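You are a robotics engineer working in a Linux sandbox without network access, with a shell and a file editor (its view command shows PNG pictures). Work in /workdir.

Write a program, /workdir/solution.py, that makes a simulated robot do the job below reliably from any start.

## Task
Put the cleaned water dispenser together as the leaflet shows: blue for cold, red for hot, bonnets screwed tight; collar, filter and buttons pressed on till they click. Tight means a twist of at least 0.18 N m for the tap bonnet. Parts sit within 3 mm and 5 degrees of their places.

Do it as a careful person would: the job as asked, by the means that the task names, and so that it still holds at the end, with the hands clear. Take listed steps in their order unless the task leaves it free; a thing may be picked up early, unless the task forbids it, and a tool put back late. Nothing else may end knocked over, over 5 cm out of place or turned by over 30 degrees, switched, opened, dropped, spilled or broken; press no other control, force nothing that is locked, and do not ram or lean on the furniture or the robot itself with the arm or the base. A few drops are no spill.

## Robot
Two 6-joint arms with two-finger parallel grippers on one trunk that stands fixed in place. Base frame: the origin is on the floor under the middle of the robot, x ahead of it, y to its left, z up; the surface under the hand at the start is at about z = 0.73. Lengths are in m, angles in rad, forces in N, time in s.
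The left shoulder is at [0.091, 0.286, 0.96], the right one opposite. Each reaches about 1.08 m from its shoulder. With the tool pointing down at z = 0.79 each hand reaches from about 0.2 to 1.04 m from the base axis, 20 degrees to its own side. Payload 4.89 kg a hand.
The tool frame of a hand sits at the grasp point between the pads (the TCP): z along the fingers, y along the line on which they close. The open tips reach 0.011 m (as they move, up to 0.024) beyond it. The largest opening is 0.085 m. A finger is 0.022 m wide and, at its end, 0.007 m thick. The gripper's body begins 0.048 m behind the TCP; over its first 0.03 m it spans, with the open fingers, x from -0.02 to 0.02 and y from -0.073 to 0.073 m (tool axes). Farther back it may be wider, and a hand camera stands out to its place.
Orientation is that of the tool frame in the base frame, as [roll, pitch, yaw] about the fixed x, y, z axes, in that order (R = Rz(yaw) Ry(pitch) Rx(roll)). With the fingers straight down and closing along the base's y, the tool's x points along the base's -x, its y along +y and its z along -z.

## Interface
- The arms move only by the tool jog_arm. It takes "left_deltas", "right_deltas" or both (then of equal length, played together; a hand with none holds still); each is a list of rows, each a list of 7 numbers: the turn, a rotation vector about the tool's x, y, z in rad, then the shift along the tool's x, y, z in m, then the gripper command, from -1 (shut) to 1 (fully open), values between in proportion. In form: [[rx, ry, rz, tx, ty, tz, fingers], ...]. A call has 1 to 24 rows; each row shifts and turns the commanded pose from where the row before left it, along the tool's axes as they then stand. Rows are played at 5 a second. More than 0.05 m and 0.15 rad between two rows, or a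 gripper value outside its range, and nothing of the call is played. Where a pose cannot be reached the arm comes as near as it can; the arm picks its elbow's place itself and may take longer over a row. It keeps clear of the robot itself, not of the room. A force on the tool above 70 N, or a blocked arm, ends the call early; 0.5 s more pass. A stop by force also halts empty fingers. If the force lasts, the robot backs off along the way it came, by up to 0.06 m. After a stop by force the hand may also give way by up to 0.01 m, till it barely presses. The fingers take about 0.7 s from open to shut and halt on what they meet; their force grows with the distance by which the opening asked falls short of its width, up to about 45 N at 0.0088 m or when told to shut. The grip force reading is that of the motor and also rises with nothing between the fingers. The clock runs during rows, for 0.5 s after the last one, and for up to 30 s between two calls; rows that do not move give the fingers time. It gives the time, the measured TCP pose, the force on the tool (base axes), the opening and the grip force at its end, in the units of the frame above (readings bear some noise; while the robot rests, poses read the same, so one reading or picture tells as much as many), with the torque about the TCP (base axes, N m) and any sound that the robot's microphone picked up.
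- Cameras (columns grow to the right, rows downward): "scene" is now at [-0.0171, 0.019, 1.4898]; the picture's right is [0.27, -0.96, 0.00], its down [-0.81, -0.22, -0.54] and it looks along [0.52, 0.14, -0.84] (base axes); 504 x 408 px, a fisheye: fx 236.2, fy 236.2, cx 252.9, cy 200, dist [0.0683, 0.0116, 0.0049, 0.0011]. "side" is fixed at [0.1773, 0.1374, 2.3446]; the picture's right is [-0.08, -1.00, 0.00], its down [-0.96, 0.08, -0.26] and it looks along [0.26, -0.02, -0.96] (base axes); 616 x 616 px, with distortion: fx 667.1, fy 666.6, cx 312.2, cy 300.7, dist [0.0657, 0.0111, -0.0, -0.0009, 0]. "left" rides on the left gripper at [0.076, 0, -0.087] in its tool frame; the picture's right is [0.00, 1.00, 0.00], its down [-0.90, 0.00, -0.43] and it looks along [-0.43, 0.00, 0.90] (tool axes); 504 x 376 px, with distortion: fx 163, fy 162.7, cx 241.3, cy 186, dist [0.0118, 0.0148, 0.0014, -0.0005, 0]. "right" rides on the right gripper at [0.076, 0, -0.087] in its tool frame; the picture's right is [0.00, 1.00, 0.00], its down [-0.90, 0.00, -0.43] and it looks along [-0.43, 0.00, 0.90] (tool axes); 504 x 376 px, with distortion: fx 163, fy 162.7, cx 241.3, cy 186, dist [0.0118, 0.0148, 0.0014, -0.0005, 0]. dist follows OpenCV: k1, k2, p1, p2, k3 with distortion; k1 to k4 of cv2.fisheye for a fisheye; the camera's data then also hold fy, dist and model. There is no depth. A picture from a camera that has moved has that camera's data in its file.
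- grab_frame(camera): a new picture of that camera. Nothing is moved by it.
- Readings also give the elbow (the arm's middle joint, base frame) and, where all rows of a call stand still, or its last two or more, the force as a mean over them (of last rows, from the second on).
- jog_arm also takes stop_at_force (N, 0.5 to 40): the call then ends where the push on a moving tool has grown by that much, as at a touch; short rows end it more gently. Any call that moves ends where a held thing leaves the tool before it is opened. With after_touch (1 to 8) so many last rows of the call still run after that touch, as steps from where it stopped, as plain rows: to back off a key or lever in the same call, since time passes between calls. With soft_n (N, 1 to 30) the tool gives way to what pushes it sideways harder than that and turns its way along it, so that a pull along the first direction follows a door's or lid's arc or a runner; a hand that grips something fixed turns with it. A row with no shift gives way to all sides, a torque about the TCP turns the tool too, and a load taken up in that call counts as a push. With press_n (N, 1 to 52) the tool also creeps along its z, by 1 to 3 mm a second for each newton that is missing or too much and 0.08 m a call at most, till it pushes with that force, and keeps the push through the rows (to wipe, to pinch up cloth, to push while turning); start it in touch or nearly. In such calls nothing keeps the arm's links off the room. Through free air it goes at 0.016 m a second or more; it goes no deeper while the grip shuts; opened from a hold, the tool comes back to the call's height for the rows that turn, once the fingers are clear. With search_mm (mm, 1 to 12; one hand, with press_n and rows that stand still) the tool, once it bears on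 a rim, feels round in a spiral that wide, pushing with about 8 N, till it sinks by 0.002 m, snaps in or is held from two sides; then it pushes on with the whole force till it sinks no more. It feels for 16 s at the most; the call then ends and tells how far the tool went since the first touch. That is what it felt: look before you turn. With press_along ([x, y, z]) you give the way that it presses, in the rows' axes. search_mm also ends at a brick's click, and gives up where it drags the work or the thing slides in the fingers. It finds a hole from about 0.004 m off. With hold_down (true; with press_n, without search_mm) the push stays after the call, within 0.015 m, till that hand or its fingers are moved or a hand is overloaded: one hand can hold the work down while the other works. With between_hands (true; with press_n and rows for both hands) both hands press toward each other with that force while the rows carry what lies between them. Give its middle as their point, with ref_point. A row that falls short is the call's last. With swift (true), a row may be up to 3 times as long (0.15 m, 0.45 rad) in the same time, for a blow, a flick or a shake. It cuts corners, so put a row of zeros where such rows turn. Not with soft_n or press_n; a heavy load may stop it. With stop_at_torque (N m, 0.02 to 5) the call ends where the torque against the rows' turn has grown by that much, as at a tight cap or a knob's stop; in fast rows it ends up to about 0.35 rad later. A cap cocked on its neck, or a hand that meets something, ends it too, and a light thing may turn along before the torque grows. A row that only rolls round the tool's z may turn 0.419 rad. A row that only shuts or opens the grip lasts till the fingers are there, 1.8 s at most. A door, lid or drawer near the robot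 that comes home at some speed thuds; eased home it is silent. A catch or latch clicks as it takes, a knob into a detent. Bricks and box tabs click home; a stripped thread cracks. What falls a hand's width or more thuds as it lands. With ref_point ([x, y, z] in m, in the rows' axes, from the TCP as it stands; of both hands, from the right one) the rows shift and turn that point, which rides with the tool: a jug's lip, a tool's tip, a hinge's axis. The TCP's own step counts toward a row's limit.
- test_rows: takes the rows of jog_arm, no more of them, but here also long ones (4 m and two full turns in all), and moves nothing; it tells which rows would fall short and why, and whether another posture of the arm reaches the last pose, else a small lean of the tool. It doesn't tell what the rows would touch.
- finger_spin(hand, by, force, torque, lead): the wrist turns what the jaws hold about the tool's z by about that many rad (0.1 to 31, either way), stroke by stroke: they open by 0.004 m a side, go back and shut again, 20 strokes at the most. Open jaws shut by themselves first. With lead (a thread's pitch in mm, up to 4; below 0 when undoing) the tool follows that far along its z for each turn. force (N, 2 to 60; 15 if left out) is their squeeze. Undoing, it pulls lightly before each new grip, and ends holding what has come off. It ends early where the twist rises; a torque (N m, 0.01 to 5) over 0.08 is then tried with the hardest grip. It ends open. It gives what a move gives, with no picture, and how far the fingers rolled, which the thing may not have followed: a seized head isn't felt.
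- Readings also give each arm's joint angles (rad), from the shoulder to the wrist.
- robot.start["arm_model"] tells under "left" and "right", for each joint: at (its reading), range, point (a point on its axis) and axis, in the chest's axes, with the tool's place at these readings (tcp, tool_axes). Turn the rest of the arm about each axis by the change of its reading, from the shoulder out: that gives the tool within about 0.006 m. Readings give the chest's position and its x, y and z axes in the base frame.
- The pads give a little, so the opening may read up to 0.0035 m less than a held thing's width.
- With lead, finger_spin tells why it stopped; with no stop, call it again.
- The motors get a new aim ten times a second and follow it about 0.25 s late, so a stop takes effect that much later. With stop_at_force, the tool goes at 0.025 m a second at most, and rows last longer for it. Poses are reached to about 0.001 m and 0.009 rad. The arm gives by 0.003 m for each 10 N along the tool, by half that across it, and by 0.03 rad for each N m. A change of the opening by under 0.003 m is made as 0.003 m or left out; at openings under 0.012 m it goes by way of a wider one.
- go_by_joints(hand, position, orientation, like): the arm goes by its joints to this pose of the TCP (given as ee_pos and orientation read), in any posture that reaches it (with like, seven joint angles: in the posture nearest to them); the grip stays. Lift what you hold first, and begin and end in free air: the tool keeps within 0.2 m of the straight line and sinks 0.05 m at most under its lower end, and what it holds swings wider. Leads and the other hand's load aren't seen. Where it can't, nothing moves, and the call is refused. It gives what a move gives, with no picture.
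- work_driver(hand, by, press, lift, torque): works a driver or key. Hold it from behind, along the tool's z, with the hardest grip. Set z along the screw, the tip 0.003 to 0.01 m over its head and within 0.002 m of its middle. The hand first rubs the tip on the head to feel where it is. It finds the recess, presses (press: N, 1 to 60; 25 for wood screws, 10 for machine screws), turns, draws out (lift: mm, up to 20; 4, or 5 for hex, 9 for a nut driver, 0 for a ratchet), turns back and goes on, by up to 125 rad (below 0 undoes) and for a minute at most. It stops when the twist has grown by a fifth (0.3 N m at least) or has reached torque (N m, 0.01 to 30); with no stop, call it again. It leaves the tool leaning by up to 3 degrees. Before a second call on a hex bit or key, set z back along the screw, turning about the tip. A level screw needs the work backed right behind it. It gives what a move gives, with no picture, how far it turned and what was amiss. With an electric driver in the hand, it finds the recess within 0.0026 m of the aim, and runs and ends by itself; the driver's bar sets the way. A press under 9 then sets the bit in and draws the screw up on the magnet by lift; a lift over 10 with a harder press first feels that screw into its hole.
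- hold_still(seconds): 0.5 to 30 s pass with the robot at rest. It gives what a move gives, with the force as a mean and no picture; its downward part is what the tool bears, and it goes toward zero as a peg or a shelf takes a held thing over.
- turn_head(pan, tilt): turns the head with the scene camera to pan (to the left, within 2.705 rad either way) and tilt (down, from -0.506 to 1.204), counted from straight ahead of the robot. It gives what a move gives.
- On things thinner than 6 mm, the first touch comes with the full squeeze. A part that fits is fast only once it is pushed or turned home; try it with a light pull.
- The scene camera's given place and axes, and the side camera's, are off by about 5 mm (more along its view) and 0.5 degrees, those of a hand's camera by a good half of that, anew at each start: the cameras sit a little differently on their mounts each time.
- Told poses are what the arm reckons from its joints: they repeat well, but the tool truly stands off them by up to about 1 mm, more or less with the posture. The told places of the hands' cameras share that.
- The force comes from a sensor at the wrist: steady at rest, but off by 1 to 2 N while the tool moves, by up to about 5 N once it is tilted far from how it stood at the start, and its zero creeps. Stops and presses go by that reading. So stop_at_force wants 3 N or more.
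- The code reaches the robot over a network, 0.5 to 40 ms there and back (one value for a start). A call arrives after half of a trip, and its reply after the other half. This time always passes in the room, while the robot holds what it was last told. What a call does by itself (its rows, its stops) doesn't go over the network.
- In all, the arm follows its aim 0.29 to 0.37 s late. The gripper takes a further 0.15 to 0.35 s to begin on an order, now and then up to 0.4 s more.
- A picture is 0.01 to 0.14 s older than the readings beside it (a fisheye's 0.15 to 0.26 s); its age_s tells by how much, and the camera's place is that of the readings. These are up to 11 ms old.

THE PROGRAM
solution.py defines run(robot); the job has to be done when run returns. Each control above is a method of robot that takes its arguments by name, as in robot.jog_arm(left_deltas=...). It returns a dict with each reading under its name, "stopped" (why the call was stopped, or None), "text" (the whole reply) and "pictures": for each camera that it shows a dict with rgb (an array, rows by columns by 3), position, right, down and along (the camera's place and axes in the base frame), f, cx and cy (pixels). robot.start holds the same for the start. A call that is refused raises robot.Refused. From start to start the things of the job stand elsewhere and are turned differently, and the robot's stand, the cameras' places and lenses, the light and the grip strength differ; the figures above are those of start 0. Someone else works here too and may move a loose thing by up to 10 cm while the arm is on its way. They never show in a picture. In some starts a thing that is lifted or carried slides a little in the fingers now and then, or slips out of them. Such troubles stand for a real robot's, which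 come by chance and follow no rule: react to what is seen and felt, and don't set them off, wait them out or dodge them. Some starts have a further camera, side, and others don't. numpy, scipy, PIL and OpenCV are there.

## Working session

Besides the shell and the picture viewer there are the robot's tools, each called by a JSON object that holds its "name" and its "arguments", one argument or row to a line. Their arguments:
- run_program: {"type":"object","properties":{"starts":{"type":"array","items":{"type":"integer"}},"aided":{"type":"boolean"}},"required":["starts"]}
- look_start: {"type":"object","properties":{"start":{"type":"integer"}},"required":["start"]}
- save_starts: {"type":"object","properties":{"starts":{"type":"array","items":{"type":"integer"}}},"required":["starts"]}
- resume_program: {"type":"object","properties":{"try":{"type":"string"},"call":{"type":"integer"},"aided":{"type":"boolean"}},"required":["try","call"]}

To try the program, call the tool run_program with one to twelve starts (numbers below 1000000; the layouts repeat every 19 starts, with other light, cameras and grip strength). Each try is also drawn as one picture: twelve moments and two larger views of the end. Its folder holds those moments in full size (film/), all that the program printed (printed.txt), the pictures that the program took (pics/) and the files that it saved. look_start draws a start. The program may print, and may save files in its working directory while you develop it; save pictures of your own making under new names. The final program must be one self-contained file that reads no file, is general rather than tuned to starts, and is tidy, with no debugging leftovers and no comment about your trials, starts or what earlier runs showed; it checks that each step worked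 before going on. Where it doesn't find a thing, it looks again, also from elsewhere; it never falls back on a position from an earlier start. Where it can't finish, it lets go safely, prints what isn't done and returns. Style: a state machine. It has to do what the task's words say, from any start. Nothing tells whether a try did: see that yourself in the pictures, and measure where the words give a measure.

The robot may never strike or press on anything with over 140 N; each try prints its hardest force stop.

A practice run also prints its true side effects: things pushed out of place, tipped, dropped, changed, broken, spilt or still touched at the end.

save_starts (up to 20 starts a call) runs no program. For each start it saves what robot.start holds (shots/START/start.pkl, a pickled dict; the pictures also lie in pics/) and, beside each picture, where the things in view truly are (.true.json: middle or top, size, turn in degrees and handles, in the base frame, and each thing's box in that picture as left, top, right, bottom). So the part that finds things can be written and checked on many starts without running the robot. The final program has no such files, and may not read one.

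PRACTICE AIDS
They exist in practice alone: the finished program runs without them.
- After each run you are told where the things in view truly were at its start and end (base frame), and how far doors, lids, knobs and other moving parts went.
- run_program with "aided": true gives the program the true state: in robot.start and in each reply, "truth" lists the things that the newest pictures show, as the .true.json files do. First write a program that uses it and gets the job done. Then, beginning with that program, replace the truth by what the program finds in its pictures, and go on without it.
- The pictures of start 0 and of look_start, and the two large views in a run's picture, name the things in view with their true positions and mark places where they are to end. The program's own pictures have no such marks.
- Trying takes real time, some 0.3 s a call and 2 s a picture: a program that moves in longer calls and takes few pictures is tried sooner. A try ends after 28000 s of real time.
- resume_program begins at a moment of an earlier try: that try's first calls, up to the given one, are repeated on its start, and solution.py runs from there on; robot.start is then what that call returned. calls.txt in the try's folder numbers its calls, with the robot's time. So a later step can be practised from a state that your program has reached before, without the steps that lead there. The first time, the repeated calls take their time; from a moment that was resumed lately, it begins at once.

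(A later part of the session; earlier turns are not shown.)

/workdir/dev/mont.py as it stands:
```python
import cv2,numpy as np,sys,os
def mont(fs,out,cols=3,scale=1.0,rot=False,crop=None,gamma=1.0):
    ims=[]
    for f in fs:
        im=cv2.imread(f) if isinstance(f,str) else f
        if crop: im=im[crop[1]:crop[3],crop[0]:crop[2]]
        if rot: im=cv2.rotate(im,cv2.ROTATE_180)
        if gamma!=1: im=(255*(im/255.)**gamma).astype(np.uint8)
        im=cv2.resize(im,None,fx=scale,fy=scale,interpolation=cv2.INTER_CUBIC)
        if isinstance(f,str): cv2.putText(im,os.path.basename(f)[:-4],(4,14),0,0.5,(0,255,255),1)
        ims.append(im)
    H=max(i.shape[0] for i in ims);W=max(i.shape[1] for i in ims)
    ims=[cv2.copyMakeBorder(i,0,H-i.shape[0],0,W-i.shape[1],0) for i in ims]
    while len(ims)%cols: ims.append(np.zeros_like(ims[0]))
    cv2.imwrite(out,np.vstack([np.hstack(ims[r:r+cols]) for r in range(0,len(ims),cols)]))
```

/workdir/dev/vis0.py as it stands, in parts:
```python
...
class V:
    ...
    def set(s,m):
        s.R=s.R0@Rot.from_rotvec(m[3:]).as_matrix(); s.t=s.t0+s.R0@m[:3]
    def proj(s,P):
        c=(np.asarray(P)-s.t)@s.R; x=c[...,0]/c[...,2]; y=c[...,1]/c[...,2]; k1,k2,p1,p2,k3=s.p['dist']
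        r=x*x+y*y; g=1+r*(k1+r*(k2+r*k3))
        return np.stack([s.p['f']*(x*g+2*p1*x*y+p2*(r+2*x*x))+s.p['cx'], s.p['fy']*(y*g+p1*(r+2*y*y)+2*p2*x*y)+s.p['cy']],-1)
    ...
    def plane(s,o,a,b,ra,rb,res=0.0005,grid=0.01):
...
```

View /workdir/tmp/a.png

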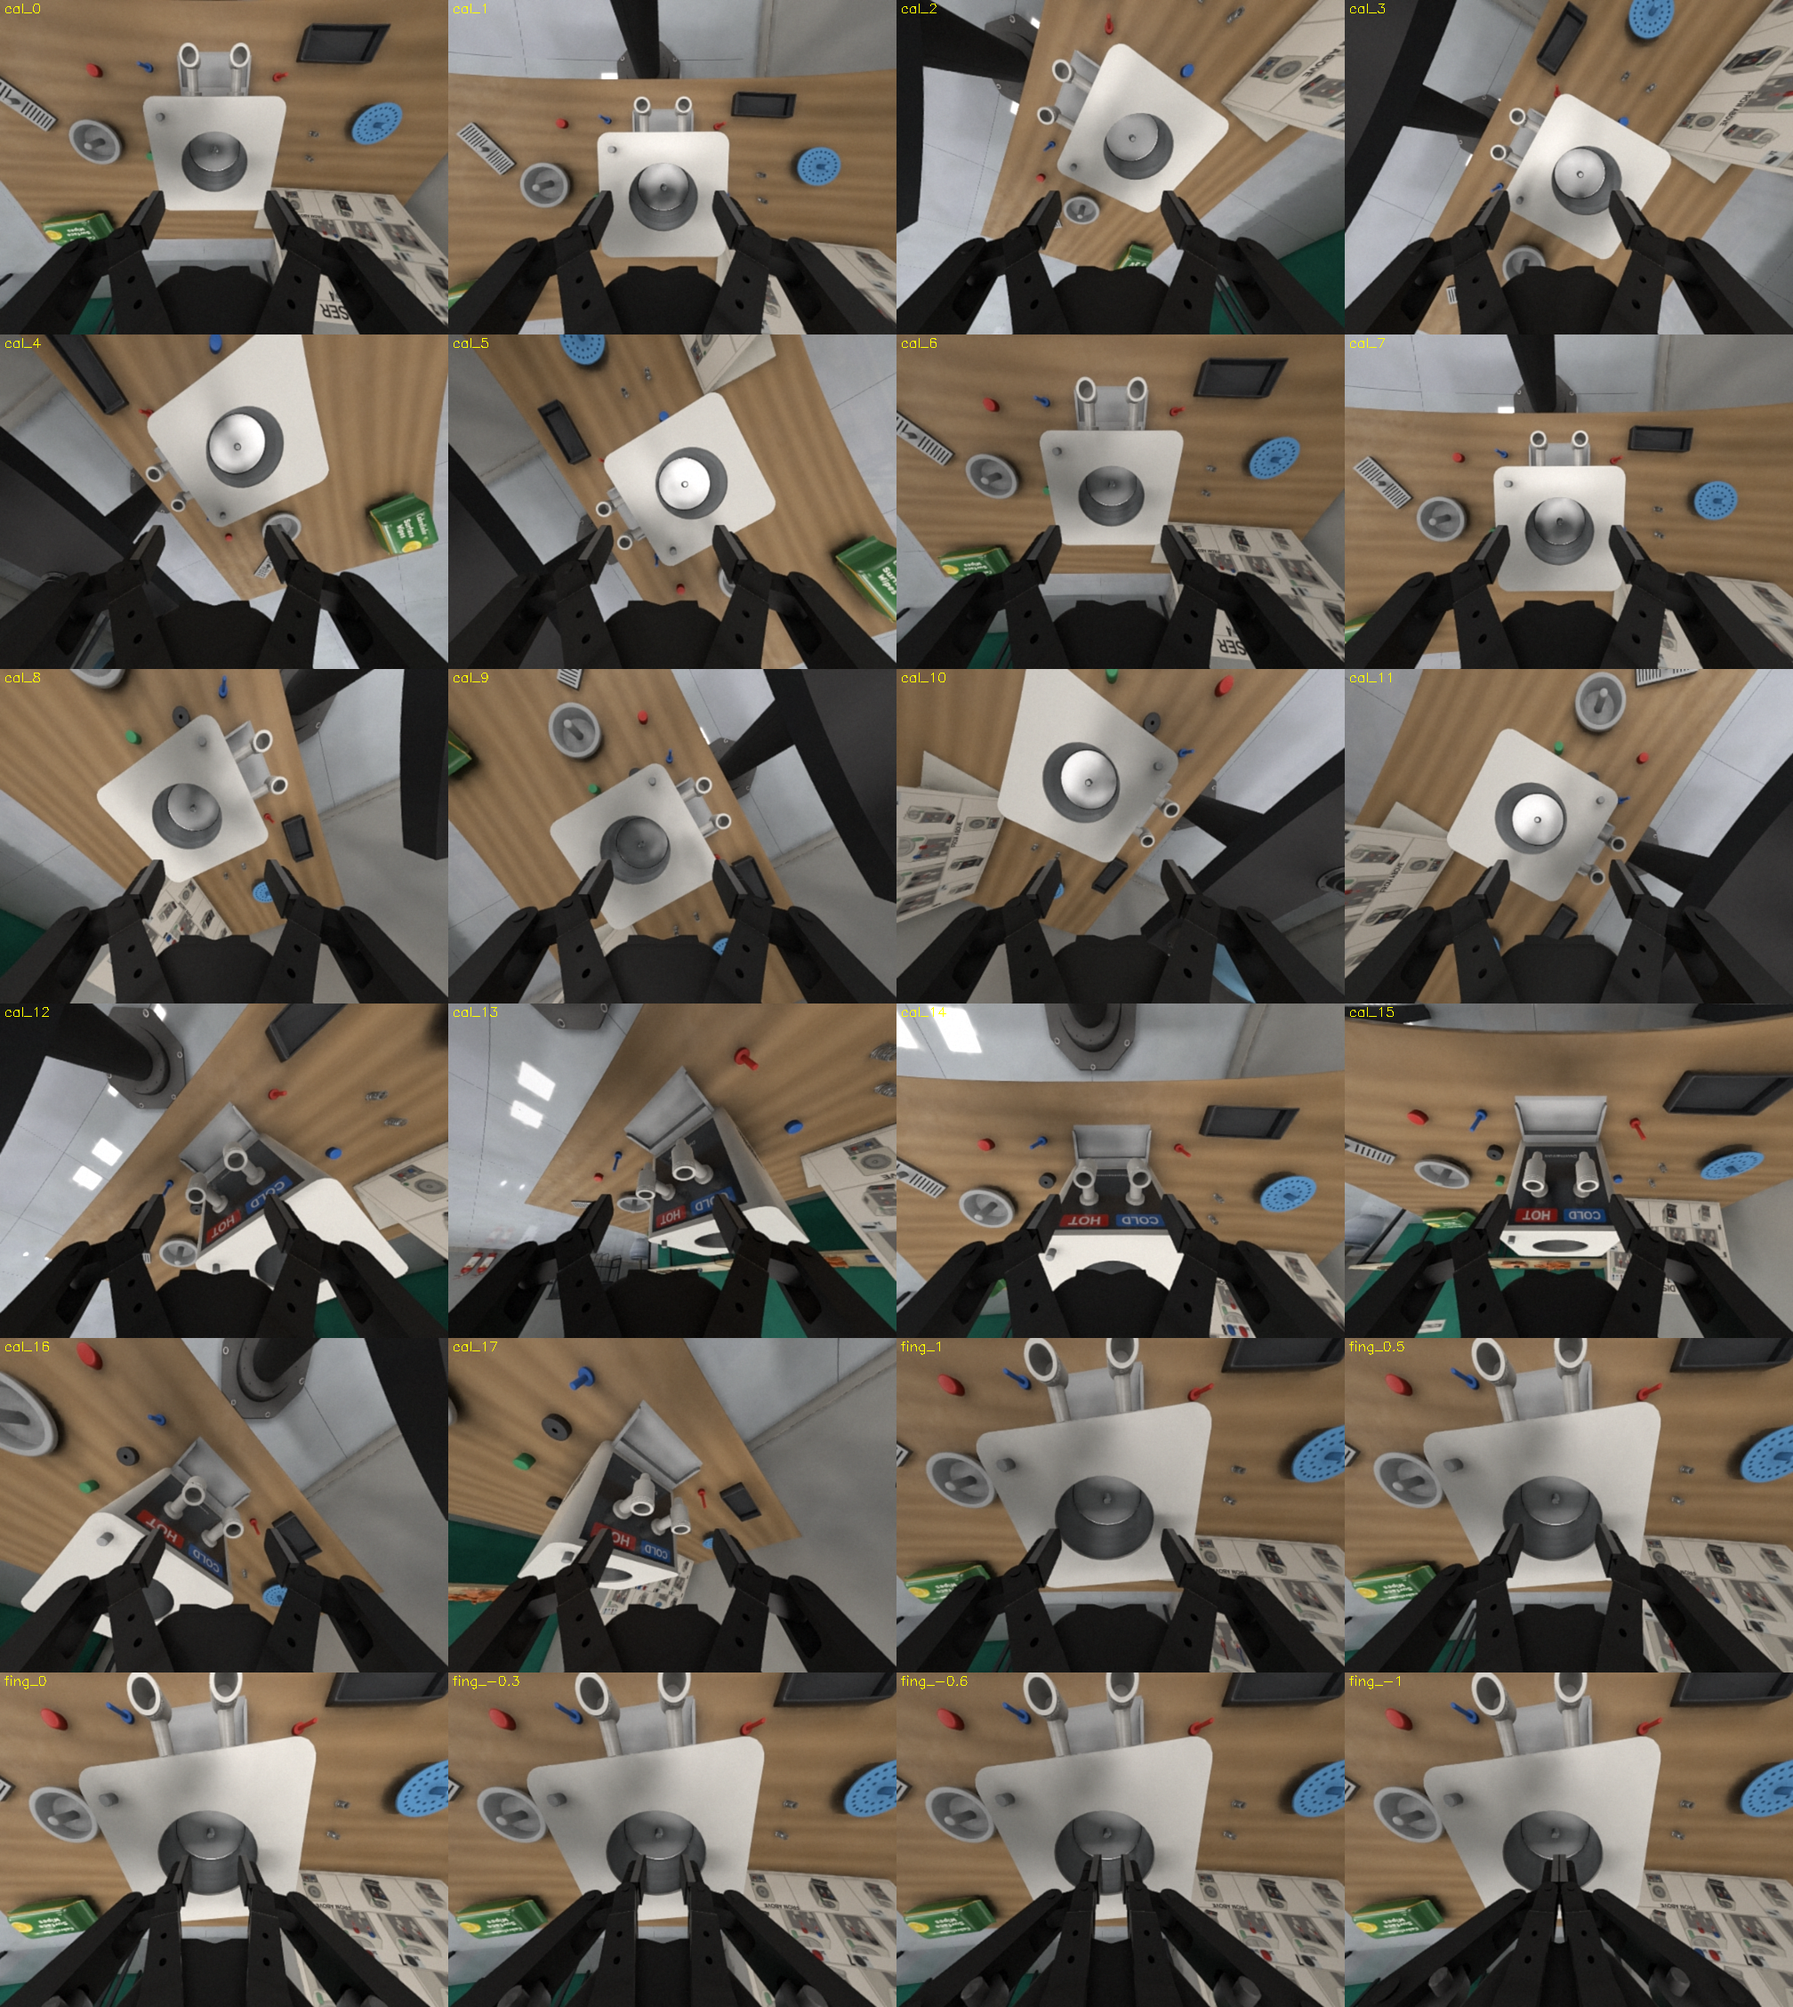

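```bash
cd /workdir/dev; cat > ba0.py <<'EOF'
from vis0 import *
d='../runs/006_start0/'
views=[V(d+f'cal_{k}.png'.replace('png','pkl')) for k in range(18)]
# dispenser frame: x = front, origin on table under body middle
names='dx dy yaw zt L W tx tr tapx tapy tapz tapri tapro'.split()
g0=dict(dx=0.61,dy=0.1,yaw=0,zt=0.93,L=0.1,W=0.095,tx=-0.01,tr=0.052,tapx=0.15,tapy=0.038,tapz=0.865,tapri=0.010,tapro=0.014)
def circ(c,r,n,out=1):
    a=np.arange(n)*2*np.pi/n; N=np.c_[np.cos(a),np.sin(a),0*a]; return c+r*N,N*out
def model(g):
    P=[];N=[];K=[]
    s=np.linspace(-0.07,0.07,15)
    for k,(n,t,e) in enumerate([((1,0),(0,1),g['L']),((-1,0),(0,1),g['L']),((0,1),(1,0),g['W']),((0,-1),(1,0),g['W'])]):
        n=np.array([*n,0.]);t=np.array([*t,0.])
        P.append(n*e+s[:,None]*t+[0,0,g['zt']]);N.append(np.tile(n,(len(s),1)));K+=[0]*len(s)
    p,n=circ(np.array([g['tx'],0,g['zt']]),g['tr'],40,-1);P.append(p);N.append(n);K+=[1]*40
    for sg in (1,-1):
        p,n=circ(np.array([g['tapx'],sg*g['tapy'],g['tapz']]),g['tapri'],20,-1);P.append(p);N.append(n);K+=[2]*20
        p,n=circ(np.array([g['tapx'],sg*g['tapy'],g['tapz']]),g['tapro'],20,1);P.append(p);N.append(n);K+=[3]*20
    R=Rot.from_rotvec([0,0,np.pi+g['yaw']]).as_matrix()
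    return np.vstack(P)@R.T+[g['dx'],g['dy'],0],np.vstack(N)@R.T,np.array(K)
def search(v,P,N,rng):
    uv=v.proj(P); T=np.cross(N,[0,0,1.]); t=v.proj(P+1e-4*T)-uv; t/=np.linalg.norm(t,axis=1)[:,None]; n=np.c_[t[:,1],-t[:,0]]
    n*=np.sign(((v.proj(P+1e-4*N)-uv)*n).sum(1))[:,None]
    s=np.arange(-rng-1,rng+1.01,0.25); Q=uv[:,None]+s[None,:,None]*n[:,None]
    I=cv2.remap(v.img[...,2].copy(),Q[...,0].astype('f'),Q[...,1].astype('f'),cv2.INTER_CUBIC)
    G=I[:,:-4]-I[:,4:]; ss=s[2:-2]
    k=G[:,1:-1].argmax(1)+1; i=np.arange(len(k))
    a,b,c=G[i,k-1],G[i,k],G[i,k+1]; off=ss[k]+0.25*np.clip(0.5*(a-c)/np.minimum(a-2*b+c,-1e-6),-1,1)
    ok=(b>10)&(uv[:,0]>5)&(uv[:,0]<498)&(uv[:,1]>5)&(uv[:,1]<370)&(I[:,0]>70)&(I[:,-1]>28)&(k>1)&(k<G.shape[1]-2)
    return uv+off[:,None]*n,n,ok
if __name__=='__main__':
    x=np.r_[np.zeros(6),[g0[k] for k in names]]
    import sys
    for it,rng in enumerate([12,10,8,6,4,4,3,2,2,1.5,1.5]):
        g=dict(zip(names,x[6:])); P,N,K=model(g); obs=[]
        for v in views:
            v.set(x[:6]); o=search(v,P,N,rng if rng<5 else rng); 
            if it<4: o=(o[0],o[1],o[2]&(K<2))
            obs.append(o)
        def res(x):
            P,N,K=model(dict(zip(names,x[6:]))); r=[]
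            for v,(q,n,ok) in zip(views,obs):
                v.set(x[:6]); r.append(((v.proj(P)-q)*n).sum(1)[ok])
            return np.concatenate(r+[x[:6]/0.01,(x[6:]-[g0[k] for k in names])/0.05])
        r=least_squares(res,x,loss='cauchy',f_scale=max(0.3,rng/6),x_scale=1e-3); x=r.x
        print(rng,len(r.fun),np.median(abs(r.fun)),x[:6]*1e3,{k:round(v*1e3,1) for k,v in zip(names,x[6:].tolist())})
    ims=[]
    P,N,K=model(dict(zip(names,x[6:])))
    for v,(q,n,ok) in zip(views,obs):
        v.set(x[:6]); e=((v.proj(P)-q)*n).sum(1); print([round(float(np.median(abs(e[ok&(K==k)]))),2) if (ok&(K==k)).any() else None for k in range(4)],end=' ')
        im=cv2.resize(v.rgb[...,::-1],None,fx=2,fy=2,interpolation=cv2.INTER_CUBIC)
        for u,o in zip(v.proj(P),ok): cv2.circle(im,tuple(np.round(u*2+0.5).astype(int)),1,(0,255,0) if o else (0,0,255),-1)
        ims.append(im[50:600,200:800])
    mont([ims[k] for k in (0,1,3,5,8,12,14,15,17)],'../tmp/a.png',3)
    np.save('../tmp/ba0.npy',x)
EOF
python3 ba0.py
```

```text
12 1402 0.177356915798426 [ 0.7255 -0.357  -2.3447  2.4335 -1.2838 -0.8592] {'dx': 615.7, 'dy': 99.7, 'yaw': 2.1, 'zt': 935.2, 'L': 95.0, 'W': 94.8, 'tx': -1.9, 'tr': 51.7, 'tapx': 150.0, 'tapy': 38.0, 'tapz': 865.0, 'tapri': 10.0, 'tapro': 14.0}
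10 1409 0.14581572976100893 [ 0.7146 -0.4208 -2.4034  2.1084 -1.2822 -0.0972] {'dx': 615.7, 'dy': 99.6, 'yaw': 1.4, 'zt': 935.3, 'L': 94.9, 'W': 94.8, 'tx': -1.8, 'tr': 51.8, 'tapx': 150.0, 'tapy': 38.0, 'tapz': 865.0, 'tapri': 10.0, 'tapro': 14.0}
8 1430 0.14844472130623673 [ 0.6424 -0.4137 -2.4654  2.0464 -1.0189  0.192 ] {'dx': 615.7, 'dy': 99.6, 'yaw': 1.1, 'zt': 935.4, 'L': 94.9, 'W': 94.8, 'tx': -1.8, 'tr': 51.8, 'tapx': 150.0, 'tapy': 38.0, 'tapz': 865.0, 'tapri': 10.0, 'tapro': 14.0}
6 1448 0.14949572602992597 [ 0.6535 -0.3993 -2.498   2.0723 -1.1294  0.6326] {'dx': 615.8, 'dy': 99.6, 'yaw': 0.7, 'zt': 935.4, 'L': 94.9, 'W': 94.8, 'tx': -1.7, 'tr': 51.8, 'tapx': 150.0, 'tapy': 38.0, 'tapz': 865.0, 'tapri': 10.0, 'tapro': 14.0}
4 2265 0.23112536395374295 [ 0.6316 -0.1509 -2.8055  3.3398 -1.0638  0.8376] {'dx': 615.8, 'dy': 99.6, 'yaw': 1.0, 'zt': 935.5, 'L': 95.0, 'W': 95.0, 'tx': -1.7, 'tr': 51.8, 'tapx': 151.6, 'tapy': 37.6, 'tapz': 873.3, 'tapri': 9.6, 'tapro': 13.3}
4 2288 0.16830465391647076 [ 0.5296 -0.3373 -2.7473  2.4802 -0.5133  0.6818] {'dx': 615.8, 'dy': 99.6, 'yaw': 1.2, 'zt': 935.5, 'L': 95.0, 'W': 94.9, 'tx': -1.8, 'tr': 51.8, 'tapx': 145.9, 'tapy': 35.3, 'tapz': 892.6, 'tapri': 9.5, 'tapro': 13.4}
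3 2523 0.1418527162673705 [ 0.5078 -0.5799 -2.5063  1.2996 -0.5199  1.0935] {'dx': 615.7, 'dy': 99.6, 'yaw': 0.5, 'zt': 935.5, 'L': 94.9, 'W': 94.8, 'tx': -1.8, 'tr': 51.8, 'tapx': 144.9, 'tapy': 34.9, 'tapz': 895.4, 'tapri': 9.5, 'tapro': 13.4}
2 2754 0.132820496625308 [ 0.3947 -0.5972 -2.5441  1.1945 -0.0607  1.1287] {'dx': 615.7, 'dy': 99.6, 'yaw': 0.7, 'zt': 935.5, 'L': 94.9, 'W': 94.8, 'tx': -1.8, 'tr': 51.8, 'tapx': 144.8, 'tapy': 34.9, 'tapz': 895.4, 'tapri': 9.5, 'tapro': 13.4}
2 2753 0.13613651927258655 [ 0.4029 -0.5926 -2.5578  1.2072 -0.0854  1.0939] {'dx': 615.7, 'dy': 99.6, 'yaw': 0.7, 'zt': 935.5, 'L': 94.9, 'W': 94.8, 'tx': -1.8, 'tr': 51.8, 'tapx': 144.8, 'tapy': 34.9, 'tapz': 895.4, 'tapri': 9.5, 'tapro': 13.4}
1.5 2820 0.13573338186429862 [ 0.3927 -0.6235 -2.5396  1.0884 -0.0479  1.1007] {'dx': 615.7, 'dy': 99.6, 'yaw': 0.7, 'zt': 935.5, 'L': 94.9, 'W': 94.8, 'tx': -1.8, 'tr': 51.8, 'tapx': 144.8, 'tapy': 34.9, 'tapz': 895.4, 'tapri': 9.5, 'tapro': 13.4}
1.5 2819 0.13417662173214998 [ 0.4203 -0.627  -2.5278  1.0875 -0.1505  1.1115] {'dx': 615.7, 'dy': 99.6, 'yaw': 0.7, 'zt': 935.5, 'L': 94.9, 'W': 94.8, 'tx': -1.8, 'tr': 51.8, 'tapx': 144.8, 'tapy': 34.9, 'tapz': 895.4, 'tapri': 9.5, 'tapro': 13.4}
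[0.09, 0.11, 0.14, 0.14] [0.15, 0.21, 0.13, 0.1] [0.1, 0.12, 0.1, 0.08] [0.09, 0.16, 0.08, 0.06] [0.17, 0.18, 0.14, 0.16] [0.12, 0.24, 0.11, 0.12] [0.07, 0.14, 0.15, 0.16] [0.08, 0.22, 0.11, 0.13] [0.19, 0.17, 0.08, 0.13] [0.09, 0.25, 0.14, 0.11] [0.07, 0.18, 0.14, 0.15] [0.13, 0.08, 0.16, 0.13] [0.26, 0.11, 0.1, 0.17] [0.2, 0.12, 0.25, 0.17] [0.11, 0.2, 0.05, 0.19] [0.27, 0.21, 0.1, 0.16] [0.2, 0.1, 0.16, 0.18] [0.22, 0.26, 0.15, 0.21] 
```

View /workdir/tmp/a.png

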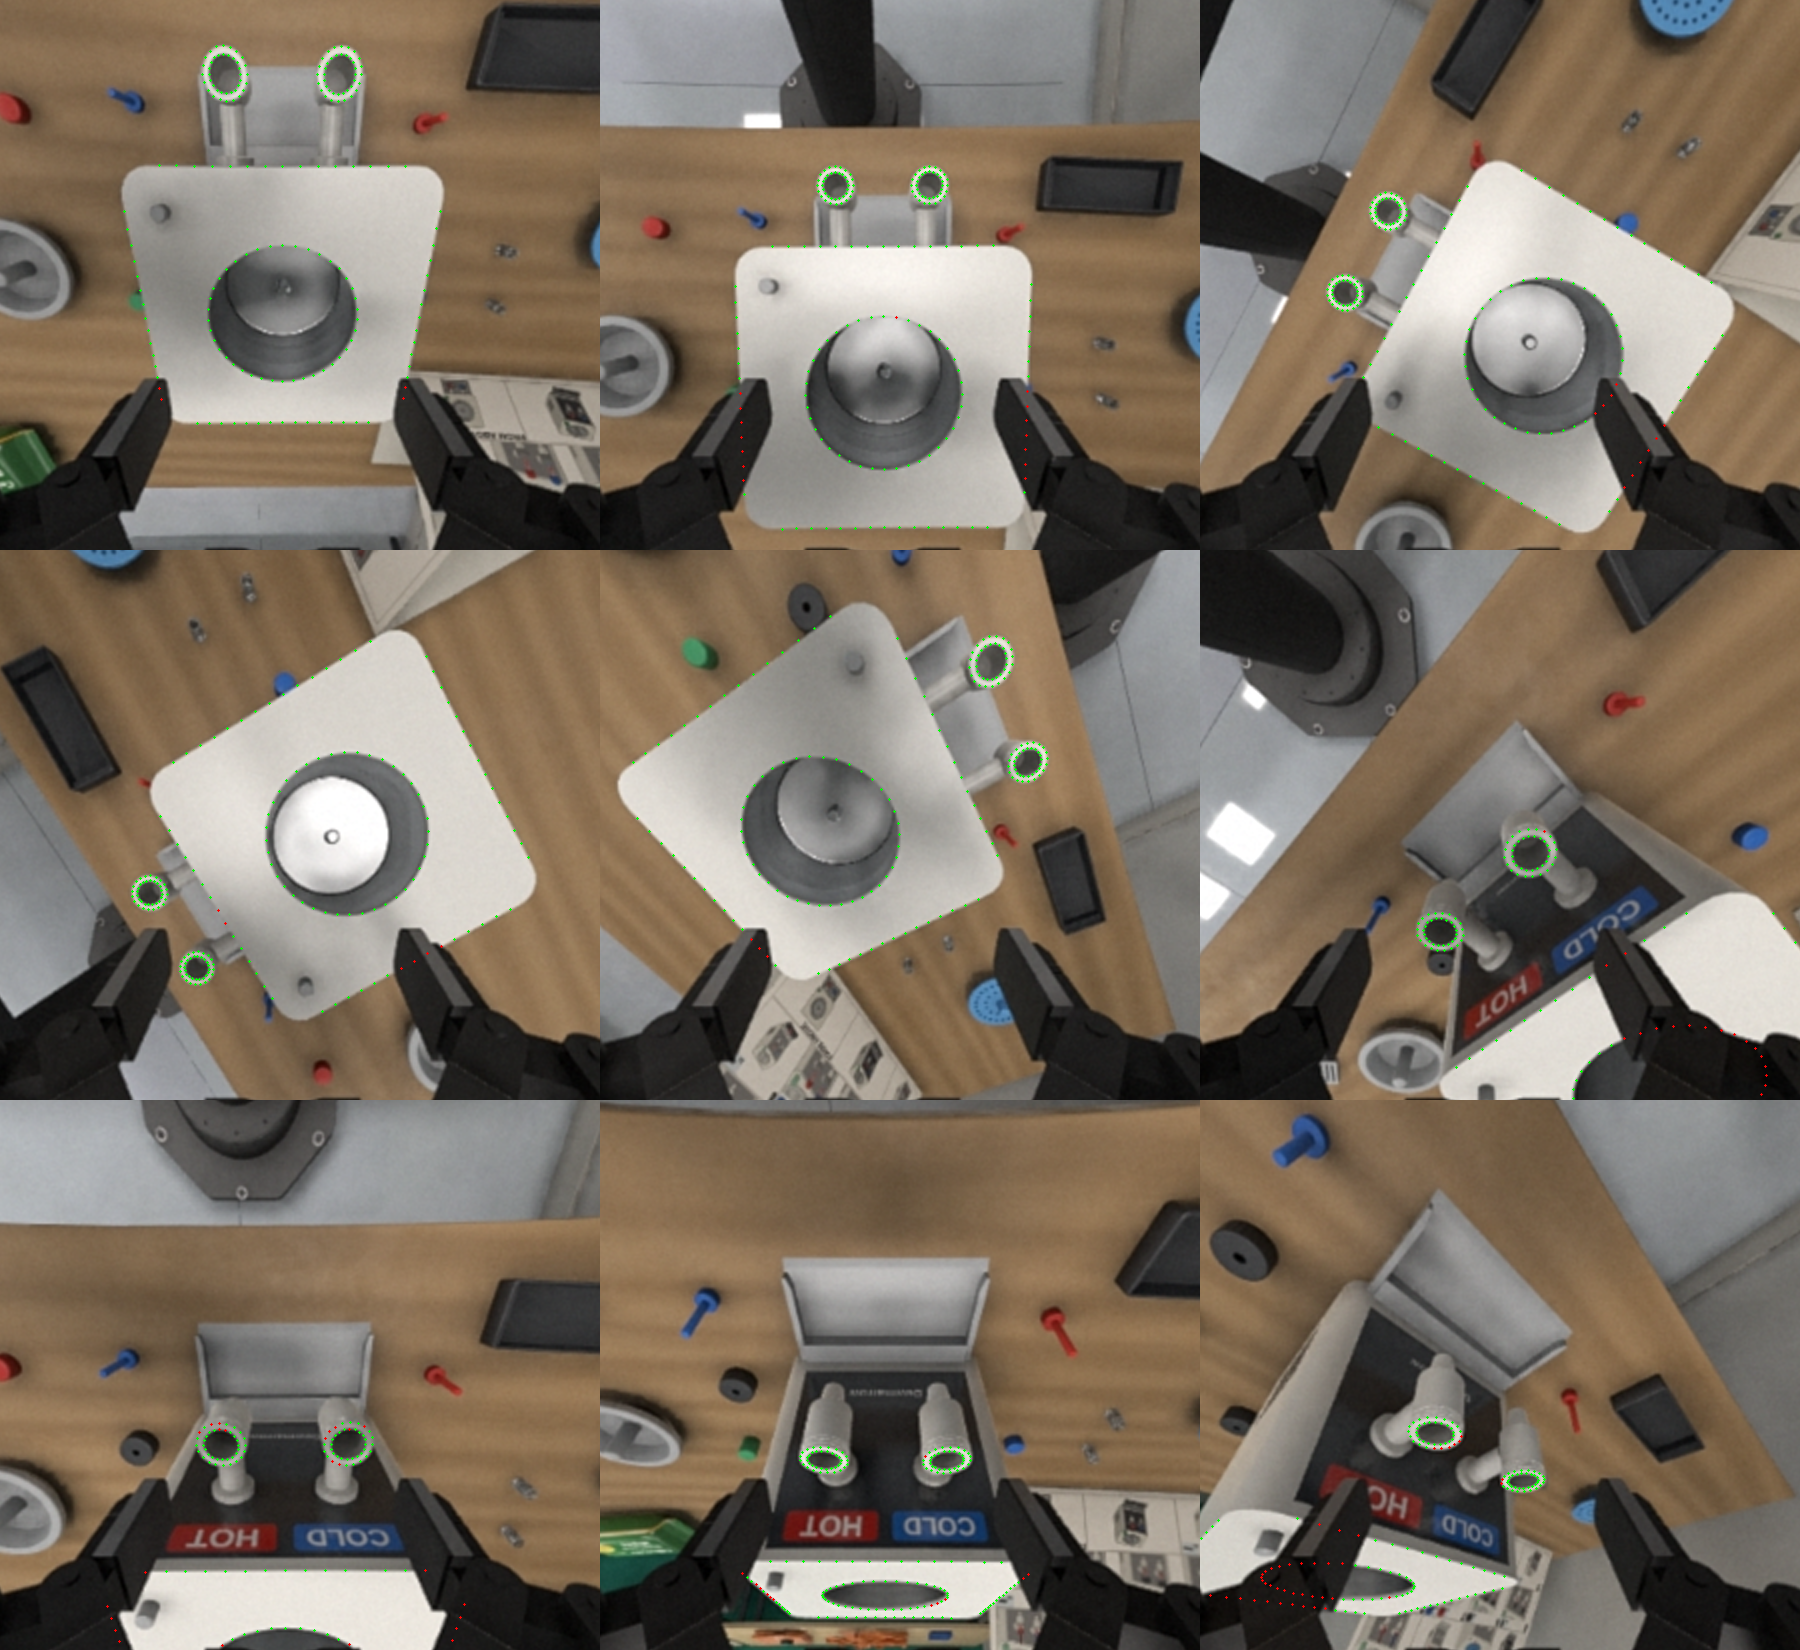

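```bash
cd /workdir/dev; cat > m1.py <<'EOF'
from vis0 import *
x=np.load('../tmp/ba0.npy')
def L(f):
    v=V(f); v.set(x[:6]); return v
c=lambda k:L(f'../runs/006_start0/cal_{k}.pkl')
r=lambda n:L(f'../runs/004_start0/{n}.pkl')
O=np.array([0.6156,0.0997,0.7304]); X=np.array([-1,0,0.]);Y=np.array([0,-1,0.]);Z=np.array([0,0,1.])
if __name__=='__main__':
    ims=[]
    for k in (1,3,5,9):
        ims.append(c(k).plane(O+Z*0.205,X,Y,(0.04,0.1),(0.04,0.1),0.00015))
    for k in (1,3,5,9):
        ims.append(c(k).plane(O+Z*0.215,X,Y,(0.04,0.1),(0.04,0.1),0.00015))
    for k in (1,3,5,11):
        ims.append(c(k).plane(O+Z*0.13,X,Y,(-0.06,0.06),(-0.06,0.06),0.0003))
    ims.append(r('top_b').plane(O-X*0.002,Y,-Z,(-0.03,0.03),(-0.16,-0.10),0.00015))
    ims.append(r('tap_c').plane(O+X*0.07,Y,-Z,(0.04,0.1),(-0.24,-0.18),0.00015))
    ims.append(c(15).plane(O+X*0.07,Y,-Z,(0.04,0.1),(-0.24,-0.18),0.00015))
    ims.append(r('tap_d').plane(O+X*0.145,Y,-Z,(-0.06,0.06),(-0.19,-0.07),0.0003))
    mont(ims,'../tmp/a.png',4)
    ims=[]
    for z in (0.004,0.016):
      for v in (r('tap_d'),r('tap_a'),c(17),r('tap_f')):
        ims.append(v.plane(O+Z*z,Y,X,(-0.1,0.1),(0.08,0.2),0.00022))
    mont(ims,'../tmp/b.png',2)
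EOF
python3 m1.py
```

```text
(no output)
```

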